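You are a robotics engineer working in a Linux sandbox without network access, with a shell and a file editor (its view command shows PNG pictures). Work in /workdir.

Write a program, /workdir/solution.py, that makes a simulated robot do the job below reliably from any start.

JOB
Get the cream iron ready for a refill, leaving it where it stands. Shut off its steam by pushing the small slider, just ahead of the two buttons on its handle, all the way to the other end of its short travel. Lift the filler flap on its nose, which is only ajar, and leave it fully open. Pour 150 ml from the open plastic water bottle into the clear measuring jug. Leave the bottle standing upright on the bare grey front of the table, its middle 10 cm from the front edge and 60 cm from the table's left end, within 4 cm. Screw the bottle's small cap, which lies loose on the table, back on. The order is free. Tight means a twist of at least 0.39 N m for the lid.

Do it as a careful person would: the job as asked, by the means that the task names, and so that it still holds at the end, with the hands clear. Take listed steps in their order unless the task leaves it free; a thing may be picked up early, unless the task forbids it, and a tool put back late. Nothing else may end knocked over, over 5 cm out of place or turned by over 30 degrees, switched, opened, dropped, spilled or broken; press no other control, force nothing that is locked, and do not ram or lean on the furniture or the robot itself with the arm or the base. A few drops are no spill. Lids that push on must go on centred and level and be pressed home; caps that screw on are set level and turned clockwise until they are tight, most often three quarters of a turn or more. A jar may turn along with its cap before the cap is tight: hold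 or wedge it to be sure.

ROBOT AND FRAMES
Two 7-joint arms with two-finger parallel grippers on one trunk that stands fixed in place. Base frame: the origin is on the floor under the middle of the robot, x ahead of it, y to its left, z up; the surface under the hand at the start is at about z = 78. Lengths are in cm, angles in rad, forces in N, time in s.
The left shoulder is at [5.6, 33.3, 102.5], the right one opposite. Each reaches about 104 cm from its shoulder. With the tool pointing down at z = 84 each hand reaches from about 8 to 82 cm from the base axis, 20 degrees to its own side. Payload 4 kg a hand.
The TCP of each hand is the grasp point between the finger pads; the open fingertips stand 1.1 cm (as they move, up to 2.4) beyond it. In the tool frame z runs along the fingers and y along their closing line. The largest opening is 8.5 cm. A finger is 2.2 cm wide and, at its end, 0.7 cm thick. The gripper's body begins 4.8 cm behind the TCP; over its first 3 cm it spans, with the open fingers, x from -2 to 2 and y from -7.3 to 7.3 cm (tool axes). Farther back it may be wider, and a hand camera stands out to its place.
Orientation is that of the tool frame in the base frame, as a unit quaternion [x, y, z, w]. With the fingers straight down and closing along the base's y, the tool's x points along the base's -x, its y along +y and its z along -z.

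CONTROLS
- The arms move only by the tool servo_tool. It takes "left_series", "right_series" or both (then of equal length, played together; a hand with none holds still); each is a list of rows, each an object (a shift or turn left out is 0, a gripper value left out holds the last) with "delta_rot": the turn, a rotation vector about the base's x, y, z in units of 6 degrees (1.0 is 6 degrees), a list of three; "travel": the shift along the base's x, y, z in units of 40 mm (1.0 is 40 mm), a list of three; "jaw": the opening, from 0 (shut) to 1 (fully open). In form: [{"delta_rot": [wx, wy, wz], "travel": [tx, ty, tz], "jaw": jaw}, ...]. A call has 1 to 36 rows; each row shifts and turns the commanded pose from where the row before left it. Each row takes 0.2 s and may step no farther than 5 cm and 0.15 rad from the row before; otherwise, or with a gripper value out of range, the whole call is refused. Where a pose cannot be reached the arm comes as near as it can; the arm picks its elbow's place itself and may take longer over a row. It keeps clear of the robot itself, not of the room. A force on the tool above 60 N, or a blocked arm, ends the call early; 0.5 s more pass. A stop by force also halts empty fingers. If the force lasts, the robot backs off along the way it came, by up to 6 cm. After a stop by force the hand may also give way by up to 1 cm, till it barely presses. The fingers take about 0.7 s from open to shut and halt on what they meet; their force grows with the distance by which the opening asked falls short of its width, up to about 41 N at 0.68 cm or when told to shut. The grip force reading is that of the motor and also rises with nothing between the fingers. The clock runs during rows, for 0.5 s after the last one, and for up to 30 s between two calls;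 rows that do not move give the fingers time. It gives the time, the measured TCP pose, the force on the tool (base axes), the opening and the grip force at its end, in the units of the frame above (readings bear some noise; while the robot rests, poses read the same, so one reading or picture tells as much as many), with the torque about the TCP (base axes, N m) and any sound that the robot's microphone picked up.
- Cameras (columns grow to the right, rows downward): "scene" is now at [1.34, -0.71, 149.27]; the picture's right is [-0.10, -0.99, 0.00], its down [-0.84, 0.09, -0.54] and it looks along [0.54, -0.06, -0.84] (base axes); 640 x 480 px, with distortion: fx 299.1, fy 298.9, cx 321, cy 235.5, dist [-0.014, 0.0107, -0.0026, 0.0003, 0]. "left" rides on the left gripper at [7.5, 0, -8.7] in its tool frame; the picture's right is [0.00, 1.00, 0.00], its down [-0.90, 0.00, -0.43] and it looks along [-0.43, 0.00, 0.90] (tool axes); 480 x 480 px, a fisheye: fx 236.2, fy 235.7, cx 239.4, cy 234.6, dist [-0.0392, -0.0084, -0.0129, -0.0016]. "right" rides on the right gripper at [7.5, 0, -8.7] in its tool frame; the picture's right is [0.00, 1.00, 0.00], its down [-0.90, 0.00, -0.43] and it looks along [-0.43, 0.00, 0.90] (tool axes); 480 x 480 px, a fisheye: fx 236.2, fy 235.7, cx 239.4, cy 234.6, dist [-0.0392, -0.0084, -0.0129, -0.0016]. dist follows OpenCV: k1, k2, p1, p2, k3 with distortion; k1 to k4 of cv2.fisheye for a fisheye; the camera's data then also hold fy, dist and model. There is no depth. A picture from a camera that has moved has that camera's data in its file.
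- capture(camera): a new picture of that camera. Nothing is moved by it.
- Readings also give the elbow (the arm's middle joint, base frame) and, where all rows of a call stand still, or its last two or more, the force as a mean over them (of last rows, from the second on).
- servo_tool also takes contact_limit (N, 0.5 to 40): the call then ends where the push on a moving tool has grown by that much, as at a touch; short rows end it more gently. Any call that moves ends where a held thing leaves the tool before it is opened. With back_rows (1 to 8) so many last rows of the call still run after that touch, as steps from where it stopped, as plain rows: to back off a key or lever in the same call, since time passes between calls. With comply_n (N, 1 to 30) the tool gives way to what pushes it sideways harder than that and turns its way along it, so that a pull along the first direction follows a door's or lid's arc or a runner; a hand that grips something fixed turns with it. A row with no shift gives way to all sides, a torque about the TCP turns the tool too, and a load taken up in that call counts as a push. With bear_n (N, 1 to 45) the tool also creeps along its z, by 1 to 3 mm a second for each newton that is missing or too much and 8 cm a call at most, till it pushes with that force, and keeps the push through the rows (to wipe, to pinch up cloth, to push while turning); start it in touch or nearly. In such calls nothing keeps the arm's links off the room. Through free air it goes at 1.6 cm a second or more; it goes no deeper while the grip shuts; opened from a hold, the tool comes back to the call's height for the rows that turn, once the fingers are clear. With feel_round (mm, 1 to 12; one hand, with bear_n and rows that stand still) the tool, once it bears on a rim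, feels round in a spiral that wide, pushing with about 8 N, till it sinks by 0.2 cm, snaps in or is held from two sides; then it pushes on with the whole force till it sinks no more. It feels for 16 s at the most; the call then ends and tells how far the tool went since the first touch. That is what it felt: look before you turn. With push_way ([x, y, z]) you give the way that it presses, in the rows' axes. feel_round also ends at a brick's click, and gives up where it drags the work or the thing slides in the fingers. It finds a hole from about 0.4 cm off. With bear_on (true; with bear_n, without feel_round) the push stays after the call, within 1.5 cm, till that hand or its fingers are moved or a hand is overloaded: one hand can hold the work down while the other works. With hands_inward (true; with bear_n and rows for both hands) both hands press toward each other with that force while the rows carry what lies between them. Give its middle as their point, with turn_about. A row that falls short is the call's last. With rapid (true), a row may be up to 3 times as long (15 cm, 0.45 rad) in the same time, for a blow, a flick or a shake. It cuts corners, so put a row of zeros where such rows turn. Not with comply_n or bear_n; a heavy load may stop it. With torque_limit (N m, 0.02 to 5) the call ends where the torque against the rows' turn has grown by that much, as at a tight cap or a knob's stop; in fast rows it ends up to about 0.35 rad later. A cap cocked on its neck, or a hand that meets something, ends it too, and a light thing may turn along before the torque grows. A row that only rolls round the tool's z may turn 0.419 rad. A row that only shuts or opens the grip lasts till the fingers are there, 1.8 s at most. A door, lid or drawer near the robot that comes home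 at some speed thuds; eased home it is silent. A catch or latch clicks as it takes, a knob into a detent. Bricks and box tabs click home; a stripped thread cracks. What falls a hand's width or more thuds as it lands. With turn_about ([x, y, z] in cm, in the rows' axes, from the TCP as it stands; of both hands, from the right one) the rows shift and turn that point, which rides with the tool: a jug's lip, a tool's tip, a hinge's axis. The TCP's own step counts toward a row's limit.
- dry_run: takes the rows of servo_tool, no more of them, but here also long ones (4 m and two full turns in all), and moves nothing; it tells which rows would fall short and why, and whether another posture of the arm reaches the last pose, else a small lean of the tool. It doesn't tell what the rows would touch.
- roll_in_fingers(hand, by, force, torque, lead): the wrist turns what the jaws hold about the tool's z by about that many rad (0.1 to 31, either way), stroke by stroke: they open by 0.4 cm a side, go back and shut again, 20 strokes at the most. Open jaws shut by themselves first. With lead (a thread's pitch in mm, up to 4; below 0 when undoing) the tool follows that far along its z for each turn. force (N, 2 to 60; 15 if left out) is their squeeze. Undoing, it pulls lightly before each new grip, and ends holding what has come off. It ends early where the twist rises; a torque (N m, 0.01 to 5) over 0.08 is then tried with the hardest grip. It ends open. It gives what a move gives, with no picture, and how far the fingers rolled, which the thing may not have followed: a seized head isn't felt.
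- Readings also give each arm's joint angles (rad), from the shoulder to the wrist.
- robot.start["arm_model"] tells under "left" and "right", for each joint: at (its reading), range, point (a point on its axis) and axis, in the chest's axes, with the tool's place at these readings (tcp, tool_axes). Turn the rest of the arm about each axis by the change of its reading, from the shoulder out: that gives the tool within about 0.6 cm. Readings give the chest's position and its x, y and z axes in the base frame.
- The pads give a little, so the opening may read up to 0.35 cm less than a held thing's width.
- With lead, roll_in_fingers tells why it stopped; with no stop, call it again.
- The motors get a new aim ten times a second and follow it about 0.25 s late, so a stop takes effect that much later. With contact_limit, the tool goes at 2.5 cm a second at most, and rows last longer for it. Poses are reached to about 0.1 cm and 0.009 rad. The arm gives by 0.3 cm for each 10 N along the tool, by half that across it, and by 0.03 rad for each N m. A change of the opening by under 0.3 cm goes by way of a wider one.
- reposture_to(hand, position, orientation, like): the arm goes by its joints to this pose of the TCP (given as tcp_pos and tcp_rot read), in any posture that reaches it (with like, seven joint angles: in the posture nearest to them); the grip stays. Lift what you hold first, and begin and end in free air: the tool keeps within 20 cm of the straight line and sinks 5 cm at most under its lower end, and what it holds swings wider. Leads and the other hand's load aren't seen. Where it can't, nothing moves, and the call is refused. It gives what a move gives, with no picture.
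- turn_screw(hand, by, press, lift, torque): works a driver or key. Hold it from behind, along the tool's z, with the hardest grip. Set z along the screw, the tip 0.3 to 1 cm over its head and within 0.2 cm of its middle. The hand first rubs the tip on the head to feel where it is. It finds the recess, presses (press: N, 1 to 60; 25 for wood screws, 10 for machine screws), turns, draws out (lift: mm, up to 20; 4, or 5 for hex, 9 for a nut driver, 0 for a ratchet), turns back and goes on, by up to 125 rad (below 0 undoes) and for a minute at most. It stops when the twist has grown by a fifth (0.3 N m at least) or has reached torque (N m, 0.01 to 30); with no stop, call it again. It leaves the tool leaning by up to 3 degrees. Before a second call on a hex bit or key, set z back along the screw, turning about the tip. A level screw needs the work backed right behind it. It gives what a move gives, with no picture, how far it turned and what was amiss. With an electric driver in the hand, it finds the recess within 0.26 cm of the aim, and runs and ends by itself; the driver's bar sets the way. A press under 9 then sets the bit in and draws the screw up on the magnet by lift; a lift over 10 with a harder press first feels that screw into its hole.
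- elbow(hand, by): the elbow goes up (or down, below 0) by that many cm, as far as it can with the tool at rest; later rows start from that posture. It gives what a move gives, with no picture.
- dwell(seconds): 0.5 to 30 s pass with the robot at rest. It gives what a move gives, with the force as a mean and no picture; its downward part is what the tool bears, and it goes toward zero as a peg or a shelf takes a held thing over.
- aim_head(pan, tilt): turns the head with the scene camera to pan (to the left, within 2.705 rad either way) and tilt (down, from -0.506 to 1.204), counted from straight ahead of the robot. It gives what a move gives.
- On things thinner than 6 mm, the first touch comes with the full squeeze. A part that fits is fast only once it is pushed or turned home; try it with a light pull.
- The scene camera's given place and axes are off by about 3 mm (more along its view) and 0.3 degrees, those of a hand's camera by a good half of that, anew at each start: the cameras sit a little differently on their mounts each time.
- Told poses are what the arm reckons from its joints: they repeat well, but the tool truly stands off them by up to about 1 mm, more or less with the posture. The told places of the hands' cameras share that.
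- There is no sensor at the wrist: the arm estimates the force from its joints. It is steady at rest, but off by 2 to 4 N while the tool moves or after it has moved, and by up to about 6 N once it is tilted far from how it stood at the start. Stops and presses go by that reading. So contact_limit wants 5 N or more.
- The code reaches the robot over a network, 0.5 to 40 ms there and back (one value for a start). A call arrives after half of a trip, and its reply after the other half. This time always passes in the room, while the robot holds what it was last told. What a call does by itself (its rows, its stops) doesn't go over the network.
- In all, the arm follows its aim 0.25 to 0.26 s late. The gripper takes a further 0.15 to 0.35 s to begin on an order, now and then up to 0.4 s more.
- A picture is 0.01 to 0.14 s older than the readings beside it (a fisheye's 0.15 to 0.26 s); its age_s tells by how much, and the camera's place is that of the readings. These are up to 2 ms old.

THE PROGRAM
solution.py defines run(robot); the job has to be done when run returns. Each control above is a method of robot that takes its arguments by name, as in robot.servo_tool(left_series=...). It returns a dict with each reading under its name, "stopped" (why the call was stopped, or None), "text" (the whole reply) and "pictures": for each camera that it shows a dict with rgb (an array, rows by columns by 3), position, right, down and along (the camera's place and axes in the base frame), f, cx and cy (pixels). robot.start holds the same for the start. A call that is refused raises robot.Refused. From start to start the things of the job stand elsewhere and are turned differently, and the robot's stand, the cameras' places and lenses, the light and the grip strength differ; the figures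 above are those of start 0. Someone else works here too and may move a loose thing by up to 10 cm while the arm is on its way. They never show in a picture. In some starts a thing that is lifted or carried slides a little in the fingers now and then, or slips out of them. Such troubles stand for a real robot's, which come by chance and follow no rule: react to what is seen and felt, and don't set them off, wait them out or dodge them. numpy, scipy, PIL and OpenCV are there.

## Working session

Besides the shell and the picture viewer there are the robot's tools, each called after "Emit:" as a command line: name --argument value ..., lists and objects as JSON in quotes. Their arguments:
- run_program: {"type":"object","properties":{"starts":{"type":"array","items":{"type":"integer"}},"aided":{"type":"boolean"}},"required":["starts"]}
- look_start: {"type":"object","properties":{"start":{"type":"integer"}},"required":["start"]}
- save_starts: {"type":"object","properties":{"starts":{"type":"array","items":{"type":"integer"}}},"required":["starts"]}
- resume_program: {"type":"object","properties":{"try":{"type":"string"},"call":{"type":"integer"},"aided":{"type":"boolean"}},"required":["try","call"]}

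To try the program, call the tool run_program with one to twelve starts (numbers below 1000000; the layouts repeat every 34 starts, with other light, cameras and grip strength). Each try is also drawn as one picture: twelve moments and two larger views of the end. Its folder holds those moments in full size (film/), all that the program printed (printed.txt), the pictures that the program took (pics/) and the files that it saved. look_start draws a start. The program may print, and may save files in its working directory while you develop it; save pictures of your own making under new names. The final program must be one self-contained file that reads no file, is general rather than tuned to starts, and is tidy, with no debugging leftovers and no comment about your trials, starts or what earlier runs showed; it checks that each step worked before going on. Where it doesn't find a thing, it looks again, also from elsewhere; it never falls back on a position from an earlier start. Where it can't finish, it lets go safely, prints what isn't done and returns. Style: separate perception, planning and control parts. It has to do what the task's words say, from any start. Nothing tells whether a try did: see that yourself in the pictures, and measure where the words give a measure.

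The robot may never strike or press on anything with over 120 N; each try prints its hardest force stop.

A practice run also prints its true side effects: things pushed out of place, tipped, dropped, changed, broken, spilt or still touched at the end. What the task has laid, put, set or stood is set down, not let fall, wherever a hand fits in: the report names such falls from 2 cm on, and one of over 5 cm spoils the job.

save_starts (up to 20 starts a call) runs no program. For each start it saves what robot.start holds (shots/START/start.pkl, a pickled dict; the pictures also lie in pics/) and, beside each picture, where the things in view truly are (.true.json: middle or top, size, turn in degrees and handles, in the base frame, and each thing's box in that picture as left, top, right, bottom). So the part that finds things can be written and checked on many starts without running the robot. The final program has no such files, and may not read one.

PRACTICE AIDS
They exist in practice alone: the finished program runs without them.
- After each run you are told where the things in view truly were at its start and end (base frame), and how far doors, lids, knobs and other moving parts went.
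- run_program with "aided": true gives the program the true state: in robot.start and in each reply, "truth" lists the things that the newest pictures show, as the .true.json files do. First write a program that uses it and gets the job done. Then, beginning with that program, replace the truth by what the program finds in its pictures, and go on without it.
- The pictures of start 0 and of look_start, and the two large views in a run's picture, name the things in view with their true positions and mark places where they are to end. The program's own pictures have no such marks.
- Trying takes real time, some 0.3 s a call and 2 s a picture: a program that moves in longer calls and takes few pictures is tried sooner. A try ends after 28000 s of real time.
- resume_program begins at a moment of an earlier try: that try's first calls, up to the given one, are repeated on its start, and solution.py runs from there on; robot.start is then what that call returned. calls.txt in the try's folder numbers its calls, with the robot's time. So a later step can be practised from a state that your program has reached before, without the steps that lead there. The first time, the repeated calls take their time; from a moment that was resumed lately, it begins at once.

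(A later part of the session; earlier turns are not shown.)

```bash
cd /workdir; cat src/f_job.py | head -c 29000
```

```text
class Eyes:
    """The cameras, with the true places of those on the hands."""

    def __init__(self, control):
        self.control = control
        self.mounts = dict.fromkeys(HANDS)

    def look(self, camera):
        picture = self.control.picture(camera)
        if camera not in HANDS:
            return View(picture)
        tcp, tool = self.control.pose(camera)
        if self.mounts[camera] is None and self.control.opening(camera) > 8.4:
            self.mounts[camera] = find_mount(View(picture), tcp, tool)
        return View(picture, None if self.mounts[camera] is None else tcp + tool @ self.mounts[camera])

    def look_all(self):
        return [self.look(camera) for camera in ("scene",) + HANDS]

    def held_bottle(self, hand, last):
        """How the bottle now sits in the hand, and the hand's view as if the bottle stood upright at the origin."""
        view, frame, grip = self.look(hand), Grip.nominal().frame, GRIP_HEIGHT * UP
        tcp, tool = self.control.pose(hand)
        view = view.carried(frame @ tool.T, tcp, grip)
        found = find_held_bottle(view.unsqueezed(), grip + frame @ last.foot, turn_between(last.frame, frame)[1])
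        if found is None:
            raise StepFailed("the bottle is not seen between the fingers")
        foot, lean = found
        righting = rotation(vec(0, -lean, 0))
        return Grip((foot - grip) @ frame, righting @ frame), view.carried(righting, foot, np.zeros(3)).unsqueezed()

    def held_cap(self, hand, *others):
        """The foot of the cap in a hand that points down, as that hand's camera and the others see it."""
        views = [self.look(camera) for camera in (hand,) + others]
        foot = find_raised_cap(views, self.control.pose(hand)[0] - CAP_DROP * UP)
        if foot is None or abs(self.control.opening(hand) - 2 * CAP_RADIUS) > 0.4:
            raise StepFailed("the cap does not sit level between the fingers")
        return foot


class Mover:
    """Plans in the known scene and takes the arms to the plans' beginnings."""

    FAIR_COST = 90.0

    def __init__(self, control, scene):
        self.control, self.scene, self.rng = control, scene, np.random.default_rng(0)

    def body(self, hand, posture):
        centres, radii = self.control.arms[hand].spheres(posture[None])
        return balls(centres[0], radii + 0.5)

    def planner(self, hand, more=()):
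        arms, other = self.control.arms, OTHER[hand]
        robot = [("robot", self.body(other, self.control.posture(other))),
                 ("robot", cylinder(arms[other].shoulder, 7, 110)), ("robot", cylinder(arms[hand].shoulder, 5.5, 92))]
        return Planner(arms[hand], self.scene.obstacles() + robot + list(more), self.scene.clutter(), self.control.posture(hand), self.rng)

    def best(self, routes, hint=None, from_here=False):
        """The best plan of those for some (hand, route) pairs, or None. The search is widened while the plans are poor."""
        plans = []
        for count in (500, 1500, 1500):
            for hand, route in routes:
                plan = self.planner(hand).search(route, self.control.pose(hand) if from_here else None, hint, count)
                plans += [plan] if plan else []
            if any(plan.cost < self.FAIR_COST for plan in plans):
                break
        return min(plans, key=lambda plan: plan.cost, default=None)

    def onward(self, hand, route, hint=None):
        """A plan from where the hand stands."""
        plan = self.best([(hand, route)], hint, from_here=True)
        if plan is None:
            raise StepFailed(f"there is no clear route on for the {hand} hand")
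        return plan

    def begin(self, plan):
        for detour in (0.0, 0.4, 0.7, 1.0, 1.4):
            way = plan and self.planner(plan.hand).way_to(plan.postures[0], detour)
            if way and self.control.swing(plan.hand, way):
                return plan
        raise StepFailed("there is no clear route to the work")

    def follow(self, hand, legs, **options):
        for leg in legs:
            pos, rot = self.control.pose(hand)
            if norm(leg.pos - pos) > 0.1 or norm(turn_between(rot, leg.rot)) > 0.01:
                self.control.move(hand, leg.pos, leg.rot, **options)

    def park(self, hand):
        """Takes an empty hand out of the clutter and to its place at the side."""
        if norm(self.control.pose(hand)[0] - PARK[hand]) > 3:
            if self.planner(hand).headroom(self.control.posture(hand)[None])[0] < 0:
                self.follow(hand, self.onward(hand, [withdraw_stage(self.control.opening(hand))]).parts[0], speed=8)
            self.begin(self.best([(hand, [park_stage(hand)])]))
        if self.control.opening(hand) < 8.3:
            self.control.set_jaw(hand, 8.5)


# ======================================================================================
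# The job
# ======================================================================================

class Job:
    ATTEMPTS = 4
    HEAD_TILT = 0.95

    def __init__(self, robot):
        self.control = Controller(robot)
        self.eyes = Eyes(self.control)
        self.scene = Scene()
        self.mover = Mover(self.control, self.scene)
        self.surveyed = False
        self.bottle_hand = self.cap_hand = self.grip = None
        self.first_volume = None
        self.poured = self.seated = self.capped = False

    def run(self):
        steps = [("pouring the water", self.pour_water), ("standing the bottle in its place", self.place_bottle),
                 ("screwing the cap on", self.cap_bottle), ("shutting off the steam", self.shut_steam),
                 ("opening the filler flap", self.open_flap), ("leaving the bottle in its place", self.check_bottle)]
        undone = [name for name, step in steps if not self.attempt(name, step)]
        print("Not done: " + "; ".join(undone) if undone else "The job is done.")

    def attempt(self, name, step):
        for _ in range(self.ATTEMPTS):
            try:
                if not self.surveyed:
                    self.survey()
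                step()
                return True
            except StepFailed as failure:
                print(f"While {name}: {failure}.")
                self.let_go()
        return False

    def let_go(self):
        """Sets down what the hands hold and takes them away."""
        self.surveyed = False
        for action in (self.drop_cap_off, self.drop_bottle_off, lambda: self.mover.park("left"), lambda: self.mover.park("right")):
            try:
                action()
            except StepFailed as failure:
                print(f"While letting go: {failure}.")

    # ------------------------------------------------------------------------------ looking

    def vantages(self):
        """Views of the table: from the resting robot, then with the head turned, then from the hands."""
        yield self.eyes.look_all()
        for pan in (0.5, -0.5):
            self.control.call("aim_head", pan=pan, tilt=self.HEAD_TILT)
            view = self.eyes.look("scene")
            self.control.call("aim_head", pan=0.0, tilt=self.HEAD_TILT)
            yield [view]
        for hand, right in (("left", 40), ("right", 85), ("left", 65)):
            plan = self.mover.best([(hand, [look_stage(self.scene.frame().spot(22, right), 0.0)])])
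            if plan:
                self.mover.begin(plan)
                view = self.eyes.look(hand)
                self.mover.park(hand)
                yield [view]

    def survey(self):
        """Finds the table and the things on it afresh."""
        scene = self.scene
        self.control.call("aim_head", pan=0.0, tilt=self.HEAD_TILT)
        scene.table = scene.table or find_table(self.eyes.look_all()[:1])
        for hand in HANDS:
            self.mover.park(hand)
        scene.bottle = scene.jug = scene.handle = scene.cap = scene.iron = None
        seen = []
        for views in self.vantages():
            if not seen or scene.table is None:
                scene.table = find_table(views[:1]) or scene.table
            seen += views
            if scene.table is None:
                continue
            front = scene.table.front_area()
            if scene.bottle is None:
                scene.bottle = find_bottle(views, front)
            if scene.jug is None:
                scene.jug = find_jug(views, front)
            if scene.jug is not None and scene.handle is None:
                scene.handle = find_handle(seen, scene.jug)
            if scene.cap is None and not self.seated:
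                scene.cap = find_cap(views, front)
            scene.iron = scene.iron or find_iron(views, scene.table.back_area())
            if not self.missing("bottle", "jug", "handle", "iron") and (self.seated or scene.cap is not None):
                break
        self.surveyed = True

    def missing(self, *names):
        return [name for name in ("table",) + names if getattr(self.scene, name) is None]

    def need(self, *names):
        if self.missing(*names):
            raise StepFailed("not found: the " + ", the ".join(self.missing(*names)))

    @staticmethod
    def confirmed(name, found, expected, within):
        if found is None or norm(flat(found - expected)) > within:
            raise StepFailed(f"the {name} is not where it was")
        return found

    # ------------------------------------------------------------------------------- bottle

    def grasp_bottle(self, plan, height=GRIP_HEIGHT):
        """Closes in on the bottle, looking at it at each stop, and grips it."""
        hand, heading, scene = self.mover.begin(plan).hand, plan.choice["heading"], self.scene
        planned = scene.bottle

        def look(within):
            return self.confirmed("bottle", find_bottle([self.eyes.look(hand)], (planned, (12, 12))), planned, within)
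        look(3.5)
        for _ in range(3):
            self.mover.follow(hand, fetch_legs(scene.bottle, heading, height)[1:2])
            last, scene.bottle = scene.bottle, look(3.0)
            if norm(scene.bottle - last) < 0.7:
                break
        self.close_on_bottle(hand, heading, height)

    def close_on_bottle(self, hand, heading, height=GRIP_HEIGHT):
        foot = self.scene.bottle
        self.mover.follow(hand, fetch_legs(foot, heading, height)[2:], speed=8)
        self.confirmed("bottle", find_ring(self.eyes.look(hand), foot + RING_HEIGHT * UP, [1.5, 1.5, 0.3]), foot, 1.2)
        self.bottle_hand, self.grip = hand, Grip.nominal(height)
        if abs(self.control.set_jaw(hand, 0) - 2 * BOTTLE_RADIUS) > 0.8:
            raise StepFailed("the grip missed the bottle")

    def check_grip(self):
        """Measures the grip anew; gives the view of the bottle in its own axes."""
        self.grip, view = self.eyes.held_bottle(self.bottle_hand, self.grip)
        return view

    def bottle_stand(self):
        return self.grip.stand(*self.control.pose(self.bottle_hand))

    def hold_upright(self, height):
        """Rights the held bottle where it is, with its foot that high above the table."""
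        foot, heading = self.bottle_stand()
        self.mover.follow(self.bottle_hand, [self.grip.leg(hovering(foot, TABLE_TOP + height), heading)], speed=5)

    def carry(self, legs):
        """Follows legs with the upright bottle, and makes up for its sliding in the fingers."""
        planned = self.grip
        for leg in legs:
            self.mover.follow(self.bottle_hand, [self.grip.leg(*planned.stand(leg.pos, leg.rot))], speed=14)
            self.check_grip()

    def take_bottle(self, *stages):
        """Grips and lifts the bottle in a way that suits the stages to come; gives the plan, or None if there is none."""
        self.need("bottle", "jug", "iron")
        route = [fetch_stage(self.scene.bottle)] + [stage(self.scene, Grip.nominal()) for stage in stages]
        plan = self.mover.best([(hand, route) for hand in HANDS])
        if plan:
            self.grasp_bottle(plan)
            self.lift_bottle()
        return plan

    def lift_bottle(self):
        self.check_grip()
        self.hold_upright(CARRY)
        self.check_grip()

    def mend_grip(self):
        """Stands a bottle that has slid far in the fingers on the table, and grips it anew."""
        for _ in range(3):
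            if not self.grip.has_slid():
                return
            hand, heading = self.bottle_hand, self.bottle_stand()[1]
            self.set_bottle_down()
            self.close_on_bottle(hand, heading)
            self.lift_bottle()
        raise StepFailed("the bottle keeps sliding in the fingers")

    def set_bottle_down(self):
        hand = self.bottle_hand
        self.hold_upright(0.7)
        for _ in range(3):
            height = self.bottle_stand()[0][2] - TABLE_TOP
            if height < 0.3 and self.control.creep(hand, -(height + 0.5) * UP, 6) or height < -0.4:
                break
            self.control.creep(hand, -(height - 0.2) * UP, 6)
        self.release_bottle()

    def release_bottle(self):
        self.scene.bottle = hovering(self.bottle_stand()[0], TABLE_TOP)
        self.control.set_jaw(self.bottle_hand, 8.5)
        self.bottle_hand = None

    def leave_bottle(self, hand):
        """Backs the open hand off and sees that the bottle stands."""
        pos, rot = self.control.pose(hand)
        legs = fetch_legs(self.scene.bottle, heading_of(rot[:, 2]), pos[2] - TABLE_TOP)
        self.mover.follow(hand, legs[1:2], speed=8)
        view = self.eyes.look(hand)
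        self.scene.bottle = self.confirmed("bottle", find_bottle([view], (self.scene.bottle, (12, 12))), self.scene.bottle, 1.5)
        self.mover.follow(hand, legs[:1])
        return view

    def stand_bottle(self, hint=None):
        """Carries the held bottle to the goal and leaves it there."""
        hand = self.bottle_hand
        self.carry(self.mover.onward(hand, [stand_stage(self.scene, self.grip)], hint).parts[0][:3])
        self.set_bottle_down()
        self.leave_bottle(hand)
        self.mover.park(hand)

    def drop_bottle_off(self):
        """Stands a held bottle on the table where it is."""
        hand = self.bottle_hand
        if hand is None:
            return
        if self.control.opening(hand) < 2 * BOTTLE_RADIUS - 0.8 or self.bottle_stand()[0][2] < TABLE_TOP + 0.25:
            self.release_bottle()
        else:
            self.set_bottle_down()

    def at_goal(self):
        return norm(self.scene.bottle - self.scene.goal()) < 2.9

    def move_bottle(self):
        plan = self.take_bottle(stand_stage)
        if plan is None:
            raise StepFailed("no arm can take the bottle")
        self.stand_bottle(plan.choice)

    def place_bottle(self):
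        self.need("bottle")
        if not self.at_goal():
            self.move_bottle()
            if not self.at_goal():
                raise StepFailed("the bottle stands off its place")

    def check_bottle(self):
        self.survey()
        self.place_bottle()

    # -------------------------------------------------------------------------------- water

    def pour_water(self):
        if self.poured:
            return
        plan = self.take_bottle(pour_stage, stand_stage)
        if plan is None:
            self.move_bottle()
            plan = self.take_bottle(pour_stage, stand_stage)
        if plan is None:
            raise StepFailed("no arm can bring the bottle over the jug")
        volume = self.measure_water()
        self.first_volume = self.first_volume or volume
        target = self.first_volume - POUR_VOLUME
        plan = self.approach_jug(plan.choice)
        aim, rerun = target - POUR_LAG + POUR_DOUBT * abs(np.cos(plan.choice["way"])), POUR_RERUN
        for _ in range(8):
            if volume - target < POUR_SLACK:
                break
            if self.tip_bottle(plan.choice["way"], tilt_keeping(aim)):
                volume = self.measure_water()
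                aim, rerun = aim - (volume - target) + rerun, rerun / 2
            else:
                plan = self.approach_jug(plan.choice)
        else:
            raise StepFailed("too little water has run")
        self.poured = True
        print(f"Poured about {self.first_volume - volume:.0f} ml.")
        self.stand_bottle(plan.choice)

    def measure_water(self):
        """The volume in the held bottle, once two looks agree on it."""
        last = None
        for _ in range(6):
            self.mend_grip()
            self.hold_upright(CARRY)
            self.control.wait(1.0)
            view = self.check_grip()
            level = None if self.grip.has_slid() else find_level(view, np.zeros(3), 5.0, 17.0)
            if level is not None and last is not None and abs(level - last) < 0.11:
                return volume_below((level + last) / 2)
            last = level
        raise StepFailed("the water's level cannot be made out")

    def jug_moved(self):
        """Looks whether the jug, which the hand and the bottle may partly hide, has left its place."""
        last = self.scene.jug
        views = self.eyes.look_all()
        found = find_jug(views, (last, (13, 13)), 0.25)
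        if found is not None and norm(found - last) < 1.3:
            return False
        self.scene.jug = find_jug(views, (last, (13, 13)))
        self.need("jug")
        self.scene.handle = find_handle(views, self.scene.jug)
        return True

    def approach_jug(self, hint):
        self.jug_moved()
        for _ in range(3):
            route = [pour_stage(self.scene, self.grip), stand_stage(self.scene, self.grip)]
            plan = self.mover.onward(self.bottle_hand, route, hint)
            for leg in plan.parts[0][1:3]:
                self.carry([leg])
                if self.jug_moved():
                    break
            else:
                return plan
        raise StepFailed("the jug does not stay in its place")

    def tip_bottle(self, way, tilt):
        """Tilts the bottle over the jug for a while, and rights it beside the jug again; tells whether it could pour."""
        self.mend_grip()
        hand, jug = self.bottle_hand, self.scene.jug
        foot, heading = self.bottle_stand()

        def tilted(angle):
            return tilted_leg(self.grip, jug, heading, heading + way, angle)
        try:
            self.mover.follow(hand, [tilted(READY_TILT)], speed=10)
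            self.check_grip()
            if self.jug_moved() or self.grip.has_slid():
                return False
            self.mover.follow(hand, [tilted(READY_TILT), tilted(tilt)], speed=3, turn_speed=0.15)
            self.control.wait(POUR_TIME)
            return True
        finally:
            if self.control.opening(hand) > 2 * BOTTLE_RADIUS - 0.8:
                self.mover.follow(hand, [tilted(READY_TILT)], speed=8)
                self.control.wait(1.0)
                self.mover.follow(hand, [self.grip.leg(foot, heading)], speed=10)

    # ---------------------------------------------------------------------------------- cap

    def plan_capping(self):
        """Plans for the hand that holds the bottle and for the one that turns the cap."""
        scene, found = self.scene, []
        for holder in HANDS:
            hold = self.mover.planner(holder).search([fetch_stage(scene.bottle, HOLD_HEIGHT)])
            if hold:
                planner = self.mover.planner(OTHER[holder], [("holder", self.mover.body(holder, hold.postures[-1]))])
                first = hover_stage(scene.bottle) if self.seated else pick_stage(scene.cap, planner.arm.shoulder)
                bring = planner.search([first, screw_stage(scene.bottle)])
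                found += [(hold, bring)] if bring else []
        if not found:
            raise StepFailed("the arms cannot hold the bottle and reach its neck")
        return min(found, key=lambda plans: plans[0].cost + plans[1].cost)

    def pick_cap(self, plan):
        hand, scene = self.mover.begin(plan).hand, self.scene
        rot = downward(plan.choice["heading"])
        for height, opening in ((9.0, 8.5), (CAP_DROP + 3.0, 5.0), (CAP_DROP, 5.0)):
            found = find_cap([self.eyes.look(hand)], (scene.cap, (12, 12) if height > CAP_DROP else (2, 2)))
            scene.cap = self.confirmed("cap", found, scene.cap, 3.0 if height > CAP_DROP else 0.8)
            if abs(self.control.opening(hand) - opening) > 0.5:
                self.control.set_jaw(hand, opening)
            self.control.move(hand, scene.cap + height * UP, rot, speed=2 * height)
        self.cap_hand = hand
        self.control.set_jaw(hand, 0)
        self.control.move(hand, scene.cap + (CAP_DROP + 1.5) * UP, speed=5)
        self.eyes.held_cap(hand)
        self.mover.follow(hand, plan.parts[0][-1:] + plan.parts[1][:2])

    def drop_cap_off(self):
        """Leaves a held cap on the neck if it sits there, or else lays it back where it was taken."""
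        hand, self.cap_hand = self.cap_hand, None
        if hand is None:
            return
        try:
            if not self.seated and self.control.opening(hand) > 1.0:
                self.lay_cap_back(hand)
        finally:
            self.control.set_jaw(hand, 5.0)

    def lay_cap_back(self, hand):
        over = TABLE_TOP + BOTTLE_HEIGHT + CAP_DROP + 5.5
        pos = self.control.pose(hand)[0]
        if norm(flat(pos - self.scene.cap)) > 2:
            self.control.move(hand, hovering(pos, over), contact_limit=10)
            if self.bottle_hand:
                holder = self.bottle_hand
                self.release_bottle()
                self.mover.park(holder)
            self.control.move(hand, hovering(self.scene.cap, over))
        self.control.move(hand, self.scene.cap + (CAP_DROP + 1.0) * UP)
        self.control.creep(hand, -1.2 * UP, 6)

    def find_rim(self):
        """The middle of the steadied bottle's rim, seen by both hands."""
        views = self.eyes.look(self.cap_hand), self.eyes.look(self.bottle_hand)
        ring = find_neck(*views, self.bottle_stand()[0] + RING_HEIGHT * UP)
        if ring is None:
            raise StepFailed("the bottle's neck is not seen")
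        return ring + (BOTTLE_HEIGHT - RING_HEIGHT) * UP

    def seat_cap(self):
        """Sets the held cap onto the neck of the steadied bottle until it sinks, and starts it on the thread."""
        hand = self.cap_hand
        rot = downward(heading_of(self.control.pose(hand)[1][:, 0]))
        for _ in range(4):
            self.control.move(hand, self.bottle_stand()[0] + (BOTTLE_HEIGHT + CAP_DROP + 4.0) * UP, rot, speed=6)
            rim = self.find_rim()
            self.control.move(hand, rim + (CAP_DROP + 1.1) * UP, rot, speed=4)
            foot = self.eyes.held_cap(hand, self.bottle_hand)
            touch = self.control.pose(hand)[0] + rim - foot
            self.control.move(hand, touch + 0.3 * UP, rot, speed=3)
            for options in ({}, {"feel_round": 5}):
                self.control.press(hand, CAP_PRESS, **options)
                if self.control.pose(hand)[0][2] < touch[2] - 0.3:
                    self.seated, self.scene.cap = True, None
                    self.control.press(hand, CAP_PRESS, -CAP_TURN, torque_limit=0.3)
                    return
        raise StepFailed("the cap does not go onto the neck")

    def find_seated_cap(self):
        foot = find_raised_cap([self.eyes.look(hand) for hand in HANDS], self.bottle_stand()[0] + (BOTTLE_HEIGHT - 0.7) * UP)
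        if foot is None:
            raise StepFailed("the cap is not seen on the neck")
        return foot

    def regrip_cap(self, hand):
        foot = self.find_seated_cap()
        self.cap_hand = hand
        self.control.set_jaw(hand, 5.0)
        self.control.move(hand, foot + CAP_DROP * UP, speed=4)

    def tighten_cap(self):
        """Rolls the cap until it resists, then lifts the hand and sees that the cap has come down."""
        hand = self.cap_hand
        for _ in range(3):
            stopped = self.control.call("roll_in_fingers", hand=hand, by=8.0, force=20, torque=1.5 * TIGHT, lead=THREAD_PITCH)["stopped"]
            if stopped:
                break
        if not stopped or "torque" not in stopped:
            raise StepFailed(f"the cap did not come tight ({stopped})")
        self.control.move(hand, self.control.pose(hand)[0] + 7 * UP, speed=8)
        if self.find_seated_cap()[2] > TABLE_TOP + BOTTLE_HEIGHT - 0.6:
            raise StepFailed("the cap has not come down on its thread")
        self.cap_hand, self.capped = None, True

    def cap_bottle(self):
        if self.capped:
            return
        self.need("bottle", "jug", "iron", *(() if self.seated else ("cap",)))
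        hold, bring = self.plan_capping()
        if self.seated:
            self.mover.begin(bring)
        else:
            self.pick_cap(bring)
        self.grasp_bottle(self.mover.best([(hold.hand, [fetch_stage(self.scene.bottle, HOLD_HEIGHT)])], hold.choice), HOLD_HEIGHT)
        if self.seated:
            self.regrip_cap(bring.hand)
        else:
            self.seat_cap()
        self.tighten_cap()
        self.release_bottle()
        self.leave_bottle(hold.hand)
        for hand in (hold.hand, bring.hand):
            self.mover.park(hand)

    # --------------------------------------------------------------------------------- iron

    def inspect_iron(self):
        """Finds the iron's nose closely, from above its handle; gives the hand, its pitch and its view."""
        self.need("iron")
        plan = self.mover.begin(self.mover.best([(hand, [slider_stage(self.scene.iron)]) for hand in HANDS]))
        pitch = plan.choice["pitch"]
        for index, reach in ((0, 4.0), (1, 1.0)):
            self.mover.follow(plan.hand, [slider_legs(self.scene.iron, pitch, 0)[index]])
            view = self.look_at_nose(plan.hand, reach)
        return plan.hand, pitch, view

    def look_at_nose(self, hand, reach):
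        view = self.eyes.look(hand)
        iron = find_nose([view], self.scene.iron, reach) or find_nose([view], self.scene.iron, reach, BUTTONS)
        if iron is None:
            raise StepFailed("the iron's nose is not where it was")
        self.scene.iron = iron
        return view

    def shut_steam(self):
        hand, pitch, view = self.inspect_iron()
        for push in (0.9, 1.05, 1.2, None):
            travel = slider_travel(view, self.scene.iron)
            if travel is not None and travel > SLIDER_TRAVEL - 0.1:
                break
            if push is None:
                raise StepFailed("the slider is not seen at its front end")
            _, look, over, behind, pushed = slider_legs(self.scene.iron, pitch, push)
            self.control.set_jaw(hand, 0)
            self.mover.follow(hand, [over], speed=8)
            self.mover.follow(hand, [behind], speed=3)
            self.control.creep(hand, pushed.pos - behind.pos, 12)
            self.control.move(hand, self.control.pose(hand)[0] + 3 * UP - 0.5 * unit(pushed.pos - behind.pos), speed=4)
            self.mover.follow(hand, [look], speed=8)
            self.control.set_jaw(hand, 8.5)
            view = self.look_at_nose(hand, 1.0)
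        self.mover.follow(hand, slider_legs(self.scene.iron, pitch, 0)[:1])
        self.mover.park(hand)

    def open_flap(self):
        if not self.scene.iron or not self.scene.iron.exact:
            hand, pitch, _ = self.inspect_iron()
            self.mover.follow(hand, slider_legs(self.scene.iron, pitch, 0)[:1])
            self.mover.park(hand)
        iron = self.scene.iron
        plan = self.mover.begin(self.mover.best([(hand, [flap_stage(iron, side)]) for hand in HANDS for side in (1, -1)]))
        hand, legs = plan.hand, plan.parts[0]
        side = np.sign((legs[1].pos - iron.origin) @ iron.way(vec(0, 1, 0)))
        self.mover.follow(hand, legs[1:2])
        for last in (51, 54, 57, None):
            slope = flap_slope(self.eyes.look(hand), iron)
            if slope is not None and slope > FLAP_OPEN - deg(3):
                break
            if slope is None or last is None:
                raise StepFailed("the flap is not seen open")
            legs = flap_legs(iron, side, plan.choice["pitch"], plan.choice["aside"], last)
            self.control.set_jaw(hand, 0)
            self.mover.follow(hand, legs[2:3], speed=8)
            self.mover.follow(hand, legs[3:-1], speed=4)
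            self.mover.follow(hand, legs[-1:], speed=8)
            self.control.set_jaw(hand, 8.5)
        self.mover.follow(hand, legs[:1])
        self.mover.park(hand)


def run(robot):
    Job(robot).run()
```

```bash
cd /workdir; cat src/b_perception.py | head -c 29500
```

```text
# ======================================================================================
# Perception: outlines of known things are fitted to the pictures
# ======================================================================================

class View:
    """One picture, its camera, and the maps that outlines are matched against."""

    def __init__(self, picture, pos=None):
        self.rgb = np.asarray(picture["rgb"], np.float32)
        self.pos = np.array(picture["position"]) if pos is None else pos
        self.axes = Rotation.from_matrix(np.column_stack([picture[k] for k in ("right", "down", "along")])).as_matrix()
        self.focal = np.array([picture["f"], picture.get("fy", picture["f"])])
        self.centre = np.array([picture["cx"], picture["cy"]])
        self.dist = np.array(picture.get("dist", np.zeros(5)), float)
        self.fisheye = picture.get("model") == "fisheye"
        self.cache = {}

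    def carried(self, turn, start, end):
        """This view as if the camera and all that it shows had been turned and moved from `start` to `end`."""
        view = copy.copy(self)
        view.pos, view.axes = end + turn @ (self.pos - start), turn @ self.axes
        return view

    def unsqueezed(self):
        """This view as if what it shows were not squeezed along y."""
        view, scale = copy.copy(self), vec(1, SQUEEZE, 1)
        view.pos, view.axes = self.pos / scale, scale[:, None] * self.axes
        return view

    def project(self, points):
        x, y, z = np.moveaxis(((points - self.pos) @ self.axes).astype(np.float32), -1, 0)
        k = self.dist.astype(np.float32)
        if self.fisheye:
            off = np.hypot(x, y) + 1e-9
            angle = np.minimum(np.arctan2(off, z), 1.25)
            square = angle * angle
            gain = angle * (1 + square * (k[0] + square * (k[1] + square * (k[2] + square * k[3])))) / off
            x, y = x * gain, y * gain
        else:
            x, y = (np.clip(v / np.maximum(z, 1e-3), -2, 2) for v in (x, y))
            square = x * x + y * y
            gain = 1 + square * (k[0] + square * (k[1] + square * k[4]))
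            x, y = (x * gain + 2 * k[2] * x * y + k[3] * (square + 2 * x * x),
                    y * gain + 2 * k[3] * x * y + k[2] * (square + 2 * y * y))
        return np.stack([x, y], axis=-1) * self.focal.astype(np.float32) + self.centre.astype(np.float32)

    def shows(self, points):
        """Which of the points fall within the picture."""
        pixels = self.project(points)
        if self.fisheye:
            return norm(pixels - self.centre) < 0.95 * self.focal[0]
        return ((pixels > 3) & (pixels < np.array(self.rgb.shape[1::-1]) - 4)).all(axis=-1)

    @staticmethod
    def pick(image, pixels):
        """The image's values at the pixels, zero outside."""
        count = pixels.size // 2
        grid = np.resize(pixels, (count // 1024 + 1, 1024, 2)).astype(np.float32)
        values = cv2.remap(image, grid, None, cv2.INTER_LINEAR)
        return values.reshape((-1,) + image.shape[2:])[:count].reshape(pixels.shape[:-1] + image.shape[2:])

    def map(self, name, blur):
        if (name, blur) not in self.cache:
            self.cache[name, blur] = MAPS[name](self.rgb, blur)
        return self.cache[name, blur]

    def sample(self, name, blur, points):
        return self.pick(self.map(name, blur), self.project(points))

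    def slope(self, name, blur, most):
        """A map's gradient, with steps of more than `most` counting no more than that."""
        if (name, blur, most) not in self.cache:
            step = gradient(self.map(name, blur)) * 2.5 * np.hypot(blur, 0.7)
            self.cache[name, blur, most] = step / np.hypot(norm(step), most)[..., None]
        return self.cache[name, blur, most]

    def trace(self, outline):
        """Pixels and directions in the picture of the pieces of an outline."""
        ends = self.project(outline)
        return ends.mean(axis=-2), unit(ends[..., 1, :] - ends[..., 0, :])

    def lines(self, outline, blur):
        """For each piece, from -1 to 1: how well an edge or line of the picture runs along it."""
        pixels, way = self.trace(outline)
        grain = self.pick(self.map("grain", blur), pixels)
        return grain[..., 0] * (way[..., 1] ** 2 - way[..., 0] ** 2) - grain[..., 1] * 2 * way[..., 0] * way[..., 1]

    def border(self, name, outline, blur, most):
        """For each piece, from -1 to 1: how much a map rises toward its left, as the camera sees it."""
        pixels, way = self.trace(outline)
        slope = self.pick(self.slope(name, blur, most), pixels)
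        return slope[..., 0] * way[..., 1] - slope[..., 1] * way[..., 0]


def smooth(image, blur):
    return cv2.GaussianBlur(image, (0, 0), blur)


def gradient(image):
    return np.stack([cv2.Sobel(image, -1, 1, 0), cv2.Sobel(image, -1, 0, 1)], axis=-1) / 8


def brightness(rgb, blur):
    return np.log(smooth(rgb.mean(axis=2), blur) + 8)


def yellowness(rgb, blur):
    red, green, blue = cv2.split(smooth(rgb, 0.6))
    return smooth((np.minimum(red, green * 1.2) - blue) / (np.maximum(red, green) + 25), blur)


def creaminess(rgb, blur):
    """Near 1 on pale, slightly yellow paint."""
    red, green, blue = cv2.split(smooth(rgb, 0.7))
    tint = (red - blue) / (red + 15)
    cream = np.clip((tint + 0.02) / 0.08, 0, 1) * np.clip((0.55 - tint) / 0.12, 0, 1)
    return smooth(cream * np.clip((red - 50) / 30, 0, 1) * np.clip((green / (red + 1) - 0.78) / 0.07, 0, 1), blur)


def grain(rgb, blur):
    """The direction across edges and lines as a doubled angle, with a length of up to 1."""
    dx, dy = np.moveaxis(gradient(np.log(smooth(rgb, 0.7) + 12)), -1, 0)
    xx, yy, xy = (smooth(v.mean(axis=2), blur) for v in (dx * dx, dy * dy, dx * dy))
    floor = 3 * np.quantile((xx + yy)[rgb.max(axis=2) > 25], 0.25) + 2e-5
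    return np.stack([xx - yy, 2 * xy], axis=-1) / (xx + yy + floor)[..., None]


def spots(rgb, blur):
    """High on small round marks, dark or bright."""
    grey = smooth(rgb.mean(axis=2), 0.7)
    around = cv2.medianBlur(np.clip(grey * 2, 0, 255).astype(np.uint8), 15).astype(np.float32) / 2
    odd = np.minimum(np.abs(np.log((grey + 6) / (around + 6))), 0.35)
    return smooth(odd, blur) - smooth(odd, 2.3 * blur)


MAPS = {"bright": brightness, "yellow": yellowness, "cream": creaminess, "grain": grain, "spots": spots}


def peak(score, centre, spans, steps):
    """The best point, and its score, of a grid that reaches `spans` from `centre`."""
    axes = [c + step * np.arange(-round(span / step), round(span / step) + 1) for c, span, step in zip(centre, spans, steps)]
    grid = np.stack(np.meshgrid(*axes, indexing="ij"), axis=-1).reshape(-1, len(axes))
    scores = np.concatenate([score(part) for part in np.array_split(grid, len(grid) // 1500 + 1)])
    return grid[np.argmax(scores)], float(scores.max())


def polish(score, centre, steps, rounds=4):
    """Climbs to the nearest peak with ever smaller steps."""
    steps = np.array(steps, float)
    for _ in range(rounds):
        for _ in range(6):
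            last = np.array(centre)
            centre, best = peak(score, centre, steps, np.where(steps > 0, steps, 1))
            if np.allclose(centre, last):
                break
        steps /= 2
    return centre, best


def accepted(found, score, least):
    return found if score >= least else None


def pieces(points):
    """The pieces of a line through the points, as pairs of ends."""
    return np.stack([points[..., :-1, :], points[..., 1:, :]], axis=-2)


def joined(*outlines):
    return np.concatenate(outlines, axis=-3)


def arc(view, foot, radius, height, start, end, count):
    """Part of a level circle over `foot`; its angles count from the side that faces the camera."""
    facing = heading_of(view.pos - foot)[..., None]
    return pieces(circle(foot + height * UP, radius, facing + np.linspace(start, end, count + 1)))


def flanks(view, foot, low, high, count):
    """Both sides of an upright round body between two (radius, height) pairs, with the body to their left."""
    radii, heights = np.linspace(low, high, count + 1).T
    away = view.pos - foot
    reach = norm(flat(away))[..., None] + 1e-6
    taper = (high[0] - low[0]) / (high[1] - low[1])
    swing = np.arccos(np.clip((radii + taper * (away[..., 2:] - heights)) / reach, -1, 1))
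    right, left = (foot[..., None, :] + scaled(radii, bearing(heading_of(away)[..., None] + side * swing))
                   + scaled(heights, UP) for side in (1, -1))
    return joined(pieces(right), pieces(left[..., ::-1, :]))


def placed(shape, origin, heading):
    """A shape given in a thing's own axes, for each place and heading of the thing."""
    points = origin[..., None, :] + shape.reshape(-1, 3) @ np.swapaxes(rotation(scaled(heading, UP)), -1, -2)
    return points.reshape(origin.shape[:-1] + shape.shape)


def on_table(xy):
    return vec(xy[..., 0], xy[..., 1], TABLE_TOP)


def search_table(views, match, area, least, step=1.0):
    """The foot that fits the views best within an area (centre, spans), if one view gives it at least `least`."""
    def score(blur):
        return lambda xy: sum(np.maximum(match(view, on_table(xy), blur), 0) ** 1.5 for view in views)
    spot, _ = peak(score(2.0), area[0][:2], area[1], [step] * 2)
    spot, _ = peak(score(1.0), spot, [1.5 * step] * 2, [step / 4] * 2)
    spot, _ = polish(score(1.0), spot, [step / 8] * 2, 2)
    best = max(match(view, on_table(spot[None]), 1.0)[0] for view in views)
    return accepted(on_table(spot), best, least)


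# ----------------------------------------------------------------------------- hand cameras

# The holes in the links of the fully open fingers, in the tool frame.
FINGER_HOLES = np.array([(1.9, side * y, z) for side in (-1, 1) for y, z in ((3.024, -5.857), (2.451, -6.527))])


def find_mount(view, tcp, tool):
    """Where a hand's camera truly sits in its tool frame, from the holes in the open fingers; or None."""
    def score(mounts):
        return view.sample("spots", 2.2, view.pos + (FINGER_HOLES - mounts[:, None]) @ tool.T).mean(axis=1)
    mount, _ = peak(score, (view.pos - tcp) @ tool, [0.84] * 3, [0.07] * 3)
    mount, best = polish(score, mount, [0.03] * 3, 2)
    return accepted(mount, best, 0.09)


# ------------------------------------------------------------------------------------ table

@dataclass
class Table:
    corner: np.ndarray    # front left corner of the top
    heading: float        # from the front edge toward the back

    def spot(self, back, right):
        return self.corner + back * bearing(self.heading) + right * bearing(self.heading - np.pi / 2)

    def front_area(self):
        return self.spot(20, TABLE_LENGTH / 2), (20, TABLE_LENGTH / 2)

    def back_area(self):
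        return self.spot(50, TABLE_LENGTH / 2), (27, TABLE_LENGTH / 2 - 8)


def find_table(views):
    """The table from its front edge and left end, which part its bluish grey from the room; or None."""
    def fit(shape):
        def score(choices):
            edge = placed(shape, on_table(choices), choices[:, 2])
            total = 0.0
            for view in views:
                seen = view.shows(edge[..., 0, :])
                match = view.lines(edge, 1.2) - view.border("yellow", edge, 1.5, 0.04)
                total = total + np.maximum((match * seen).sum(axis=1) / (seen.sum(axis=1) + 10), 0) ** 0.5
            return total / len(views)
        return score

    front = pieces(vec(0, np.linspace(50, -50, 51), 0))
    (x, _, heading), front_score = peak(fit(front), [30, 0, 0], [20, 0, 0.16], [0.25, 1, 0.008])
    end = pieces(vec(np.linspace(30, 1, 30), 0, 0))

    def end_score(lefts):
        corners = vec(x, 0, 0) + lefts * bearing(heading + np.pi / 2)
        return fit(end)(vec(corners[:, 0], corners[:, 1], heading))
    left, left_score = peak(end_score, [65], [35], [0.2])
    if min(front_score, left_score) < 0.35:
        return None
    return Table(on_table(vec(x, 0, 0) + left * bearing(heading + np.pi / 2)), heading)


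# ----------------------------------------------------------------------------------- bottle

def find_bottle(views, area):
    """The foot of the standing bottle, or None."""
    def match(view, feet, blur):
        body = flanks(view, feet, (BOTTLE_RADIUS, 1), (BOTTLE_RADIUS, 13), 6)
        label = joined(*(arc(view, feet, BOTTLE_RADIUS, height, -1.3, 1.3, 5) for height in LABEL))
        ring, around = (view.sample("yellow", blur / 2, circle(feet + height * UP, radius, ROUND[::4])).mean(axis=1)
                        for radius, height in ((RING_RADIUS, RING_HEIGHT), (RING_RADIUS + 1.2, RING_HEIGHT - 1)))
        fit = view.lines(body, blur).mean(axis=1) + view.lines(label, blur).mean(axis=1) + np.clip(4 * (ring - around), -0.3, 0.6)
        return fit / 2.6 * (norm(feet + RING_HEIGHT * UP - view.pos) > 12)
    return search_table(views, match, area, 0.5)


def ring_match(view, middles, blur, radius=RING_RADIUS):
    """How well the bottle's yellow ring around each of the middles fits a picture from the side."""
    feet = middles - RING_WIDTH / 2 * UP
    edges = joined(arc(view, feet, radius, 0.0, -1.2, 1.2, 8), arc(view, feet, radius, RING_WIDTH, 1.2, -1.2, 8))
    sides = flanks(view, feet, (radius, 0.03), (radius, RING_WIDTH - 0.03), 3)
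    return sum(view.border("yellow", outline, blur, 0.3).mean(axis=1) for outline in (edges, sides)) / 2


def find_ring(view, guess, spans):
    """The middle of the bottle's ring, seen from the side and near by; or None. Of two good fits, that nearer the guess wins."""
    def score(blur):
        return lambda middles: ring_match(view, middles, blur) - 0.15 * np.minimum(norm(flat(middles - guess)), 1.0) ** 2
    middle, _ = peak(score(2.5), guess, spans, [0.2, 0.1, 0.1])
    middle, _ = peak(score(1.0), middle, [0.8, 0.3, 0.2], [0.08, 0.04, 0.04])
    middle, best = polish(score(1.0), middle, [0.04, 0.02, 0.02], 2)
    return accepted(middle, best, 0.3)


def find_held_bottle(view, foot, lean):
    """The foot of the bottle in fingers that close along y, and its lean about y, from the last known ones; or None."""
    def axis(angle):
        return vec(np.sin(angle), 0, np.cos(angle))
    ring = find_ring(view, foot + RING_HEIGHT * axis(lean), [3.0, 0.4, 3.0])
    if ring is None:
        return None
    label_top = arc(view, ring - RING_HEIGHT * UP, BOTTLE_RADIUS, LABEL[1], 0.9, -0.9, 16) - ring

    def score(leans):
        outline = ring + apply(rotation(vec(0, leans[:, 0], 0))[:, None, None], label_top)
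        return -view.border("bright", outline, 1.2, 0.5).mean(axis=1)
    pivot = foot + GRIP_HEIGHT * axis(lean)
    lean = np.arctan2(ring[0] - pivot[0], ring[2] - pivot[2])
    if ring[2] > RING_HEIGHT - MOST_SLIDE:    # lower down, the palm hides the label
        lean = peak(score, [lean], [0.06], [0.002])[0][0]
    return ring - RING_HEIGHT * axis(lean), lean


def find_level(view, foot, lowest, highest):
    """The height of the water's bluish surface in the upright bottle, seen from near by and above; or None."""
    def score(levels):
        middles, radii = foot + levels * UP, inner_radius(levels)[..., None]
        far = arc(view, middles, radii, 0.0, np.pi - 1.3, np.pi + 1.3, 40)
        near = arc(view, middles, radii, 0.0, -1.2, 1.2, 30)
        far, near = ((view.lines(edge, 1.2) - view.border("yellow", edge, 1.2, 0.04)).mean(axis=1) for edge in (far, near))
        return np.where(levels[:, 0] > LABEL[1] + 0.3, (far + near) / 2, far)
    level, best = peak(score, [(lowest + highest) / 2], [(highest - lowest) / 2], [0.02])
    return accepted(level[0], best, 0.55)


# -------------------------------------------------------------------------------------- jug

JUG_HANDLE = np.array([(6.6, 0, 13.4), (7.6, 0, 13.4), (8.6, 0, 13.3), (9.4, 0, 12.7)]
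                      + [(9.7, 0, z) for z in np.linspace(11.6, 3.1, 6)])
JUG_SPOUT = np.array([(-5.5, 2.2, 14.5), (-6.1, 1.2, 14.5), (-7.0, 0.2, 14.5), (-7.0, -0.2, 14.5), (-6.1, -1.2, 14.5), (-5.5, -2.2, 14.5)])


def find_jug(views, area, least=0.42):
    """The foot of the jug, or None."""
    def match(view, feet, blur):
        outline = joined(arc(view, feet, JUG_RIM[0] - 0.1, JUG_RIM[1], -np.pi, np.pi, 20),
                         arc(view, feet, *JUG_BASE, -np.pi, np.pi, 16), flanks(view, feet, JUG_BASE, JUG_RIM, 6))
        return view.lines(outline, blur).mean(axis=1) * (norm(feet + JUG_RIM[1] * UP - view.pos) > 12)
    return search_table(views, match, area, least)


def find_handle(views, foot):
    """The way that the jug's handle points, or None."""
    def score(headings):
        feet = np.tile(foot, (len(headings), 1))
        bar, spout = (placed(pieces(shape), feet, headings[:, 0]) for shape in (JUG_HANDLE, JUG_SPOUT))
        across, total = bearing(headings[..., None] + np.pi / 2), 0.0
        for view in views:
            aside = unit(np.cross(bar[..., 1:, :] - bar[..., :1, :], bar - view.pos))
            aside = scaled(0.7 + 0.4 * np.abs((aside * across).sum(axis=-1)), aside)
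            edges = joined(bar - aside, (bar + aside)[..., ::-1, :])
            fit = view.lines(joined(edges, spout), 1.0).mean(axis=1) + view.border("bright", edges, 1.0, 0.1).mean(axis=1)
            total = total + np.maximum(fit, 0) ** 2
        return np.sqrt(total)
    heading, best = peak(score, [0], [np.pi], [0.03])
    return accepted(heading[0], best, 1.0)


# -------------------------------------------------------------------------------------- cap

def cap_match(view, feet, blur):
    """How well the upright cap on each of the feet fits a picture."""
    near, far = (-1.4, 1.4), (1.7, 2 * np.pi - 1.7)
    height = view.pos[2] - feet[..., 2].mean()
    outline = joined(arc(view, feet, CAP_RADIUS, 0.0, *(near if height > 0 else far[::-1]), 9),
                     arc(view, feet, CAP_TOP_RADIUS, CAP_HEIGHT, *(far if height > CAP_HEIGHT else near[::-1]), 9),
                     flanks(view, feet, (CAP_RADIUS, 0), (CAP_RADIUS, 1.0), 1 if height > 5 else 4))
    return view.border("yellow", outline, blur, 0.4).mean(axis=-1)


def find_cap(views, area):
    """The foot of the cap on the bare table, or None."""
    def match(view, feet, blur):
        inside, around = (view.sample("yellow", 1.0, circle(feet + CAP_HEIGHT / 2 * UP, radius, ROUND[::2])) for radius in (0.7, 3.8))
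        alone = np.clip((inside.mean(axis=1) - np.sort(around, axis=1)[:, -2]) / 0.4, 0, 1)
        return cap_match(view, feet, blur) * alone
    return search_table(views, match, area, 0.42, 0.5)


def find_raised_cap(views, guess):
    """The foot of the cap in the fingers or on the neck, or None. It takes two views to be sure of its height."""
    def score(blur):
        return lambda feet: np.mean([cap_match(view, feet, blur) for view in views], axis=0)
    foot, _ = peak(score(2.0), guess, [1.05, 1.05, 0.75], [0.15] * 3)
    foot, best = polish(score(1.0), foot, [0.08] * 3, 3)
    return accepted(foot, best, 0.22)


def find_neck(above, beside, guess):
    """The middle of the steadied bottle's ring, from a view above it and one beside it; or None."""
    def score(blur):
        def rate(middles):
            feet = middles - RING_WIDTH / 2 * UP
            outline = joined(arc(above, feet, RING_RADIUS, 0.0, -1.5, 1.5, 10), arc(above, feet, RING_RADIUS, RING_WIDTH, 1.6, 2 * np.pi - 1.6, 10))
            return (above.border("yellow", outline, blur, 0.3).mean(axis=1) + ring_match(beside, middles, blur, RING_RADIUS * SQUEEZE)) / 2
        return rate
    middle, _ = peak(score(2.0), guess, [0.8, 0.8, 0.6], [0.08, 0.08, 0.08])
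    middle, best = polish(score(1.0), middle, [0.08, 0.08, 0.05], 3)
    return accepted(middle, best, 0.3)


# ------------------------------------------------------------------------------------- iron

# The iron's axes: x toward the nose, from the middle of the slider as it stands with the steam on.
IRON_HEIGHT = 13.5
IRON_SOLE = np.array([(9, 0), (4, 3), (0, 4.7), (-4, 5.7), (-10, 6.2), (-15, 5.8), (-20, 4.7)])
SLIDER_WAY, SLIDER_TRAVEL = np.array([np.cos(deg(25)), 0, -np.sin(deg(25))]), 0.8
HINGE = np.array([2.0, 0, -1.4])
FLAP_AJAR, FLAP_OPEN = deg(-27), deg(56)    # the flap's slope


def both_sides(half):
    """A closed counter-clockwise outline from its left half, given from front to back."""
    half = np.array(half, float)
    return np.vstack([half, half[::-1] * [1, -1], half[:1]])


def plate(outline, origin, slope=0.0):
    return pieces(origin + vec(outline[:, 0] * np.cos(slope), outline[:, 1], outline[:, 0] * np.sin(slope)))


BUTTON = both_sides([(2.07, 0.2), (1.85, 0.55), (1.4, 0.8), (0.5, 0.92), (-0.5, 0.92), (-1.4, 0.85), (-1.85, 0.6), (-2.07, 0.2)])
FLAP = both_sides([(6.5, 0.3), (6.25, 0.85), (5.7, 1.3), (4.8, 1.55), (3.8, 1.72), (2.8, 1.8), (1.8, 1.82), (0.8, 1.75), (0.25, 1.4), (0.2, 0.5)])
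SLIDER = both_sides([(0.62, 0.25), (0.55, 0.55), (0.2, 0.62), (-0.2, 0.62), (-0.55, 0.55), (-0.62, 0.25)])
BUTTONS = joined(*(plate(BUTTON, vec(-3.25, y, 0.33)) for y in (-1.03, 1.03)))
NOSE = joined(BUTTONS, plate(FLAP, HINGE, FLAP_AJAR))


@dataclass
class Iron:
    origin: np.ndarray
    heading: float
    exact: bool = False

    def spot(self, point):
        return self.origin + self.way(point)

    def way(self, direction):
        return apply(rotation(self.heading * UP), direction)


def find_iron(views, area):
    """Roughly where the iron stands, from its cream body; or None."""
    sole = both_sides(IRON_SOLE)[:-1]
    inside = np.vstack([vec(-6 + (sole[:, 0] + 6) * long, sole[:, 1] * wide, z) for long, wide, z in
                        ((0.9, 0.8, -12), (0.8, 0.5, -8))] + [vec([5, 3, -2, -4, -18, -19], 0, [-3, -2, 0, 0, -1, -4])])
    outside = vec(-6 + (sole[:, 0] + 6) * 1.2, sole[:, 1] + 3 * np.sign(sole[:, 1]), -12)

    def score(blur):
        def rate(choices):
            origins = on_table(choices) + IRON_HEIGHT * UP + 6 * bearing(choices[:, 2])
            body, around = (placed(shape, origins, choices[:, 2]) for shape in (inside, outside))
            return np.mean([view.sample("cream", blur, body).mean(axis=1) - 0.6 * view.sample("cream", blur, around).mean(axis=1)
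                            for view in views], axis=0)
        return rate
    choice, _ = peak(score(3.0), [*area[0][:2], 0], [*area[1], np.pi], [3, 3, np.pi / 8])
    choice, _ = peak(score(1.5), choice, [3, 3, np.pi], [1, 1, np.pi / 24])
    choice, best = polish(score(1.5), choice, [0.5, 0.5, 0.05], 2)
    return accepted(Iron(on_table(choice) + IRON_HEIGHT * UP + 6 * bearing(choice[2]), wrap(choice[2])), best, 0.35)


def find_nose(views, guess, reach, shape=NOSE):
    """The iron from near by and above, by its pale yellow buttons and flap; or None."""
    def score(blur):
        def rate(choices):
            outline = placed(shape, choices[:, :3], choices[:, 3])
            return np.mean([(view.border("yellow", outline, blur, 0.15) + 0.5 * view.lines(outline, blur)).mean(axis=1)
                            for view in views], axis=0) - (choices[:, 2] - TABLE_TOP - IRON_HEIGHT) ** 2 * 0.2
        return rate
    choice, _ = peak(score(2.0), [*guess.origin, guess.heading], [reach, reach, 0, reach / 10], [0.3, 0.3, 1, 0.06])
    choice, best = polish(score(1.0), choice, [0.12, 0.12, 0.12, 0.02])
    return accepted(Iron(choice[:3], choice[3], True), best, 0.6)


def slider_travel(view, iron):
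    """How far the slider stands forward of its rear end, or None."""
    def score(travels):
        outline = placed(plate(SLIDER, 0.3 * UP), iron.spot(travels * SLIDER_WAY), np.full(len(travels), iron.heading))
        return view.border("yellow", outline, 1.0, 0.2).mean(axis=1)
    travel, best = peak(score, [SLIDER_TRAVEL / 2], [0.8], [0.02])
    return accepted(travel[0], best, 0.35)


def flap_slope(view, iron):
    """The slope of the flap, which from the side is a pale oval; or None."""
    side = np.sign((view.pos - iron.origin) @ iron.way(vec(0, 1, 0)))
    angles = -side * np.linspace(-2.6, 2.6, 25)

    def score(blur):
        def rate(choices):
            slope, width, x, z = choices.T[..., None]
            along, across = 2.8 + 2.9 * np.cos(angles), width * np.sin(angles)
            oval = HINGE + vec(x + along * np.cos(slope) - across * np.sin(slope), 0, z + along * np.sin(slope) + across * np.cos(slope))
            outline = pieces(iron.spot(oval))
            return (view.border("bright", outline, blur, 0.15) + view.border("yellow", outline, blur, 0.1)).mean(axis=1) / 2
        return rate
    choice, _ = peak(score(1.5), [0.25, 0.8, 0, 0], [0.95, 0.15, 0.6, 0.6], [0.05, 0.15, 0.2, 0.2])
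    choice, best = polish(score(1.0), choice, [0.02, 0.07, 0.1, 0.1], 3)
    return accepted(choice[0], best, 0.5)
```

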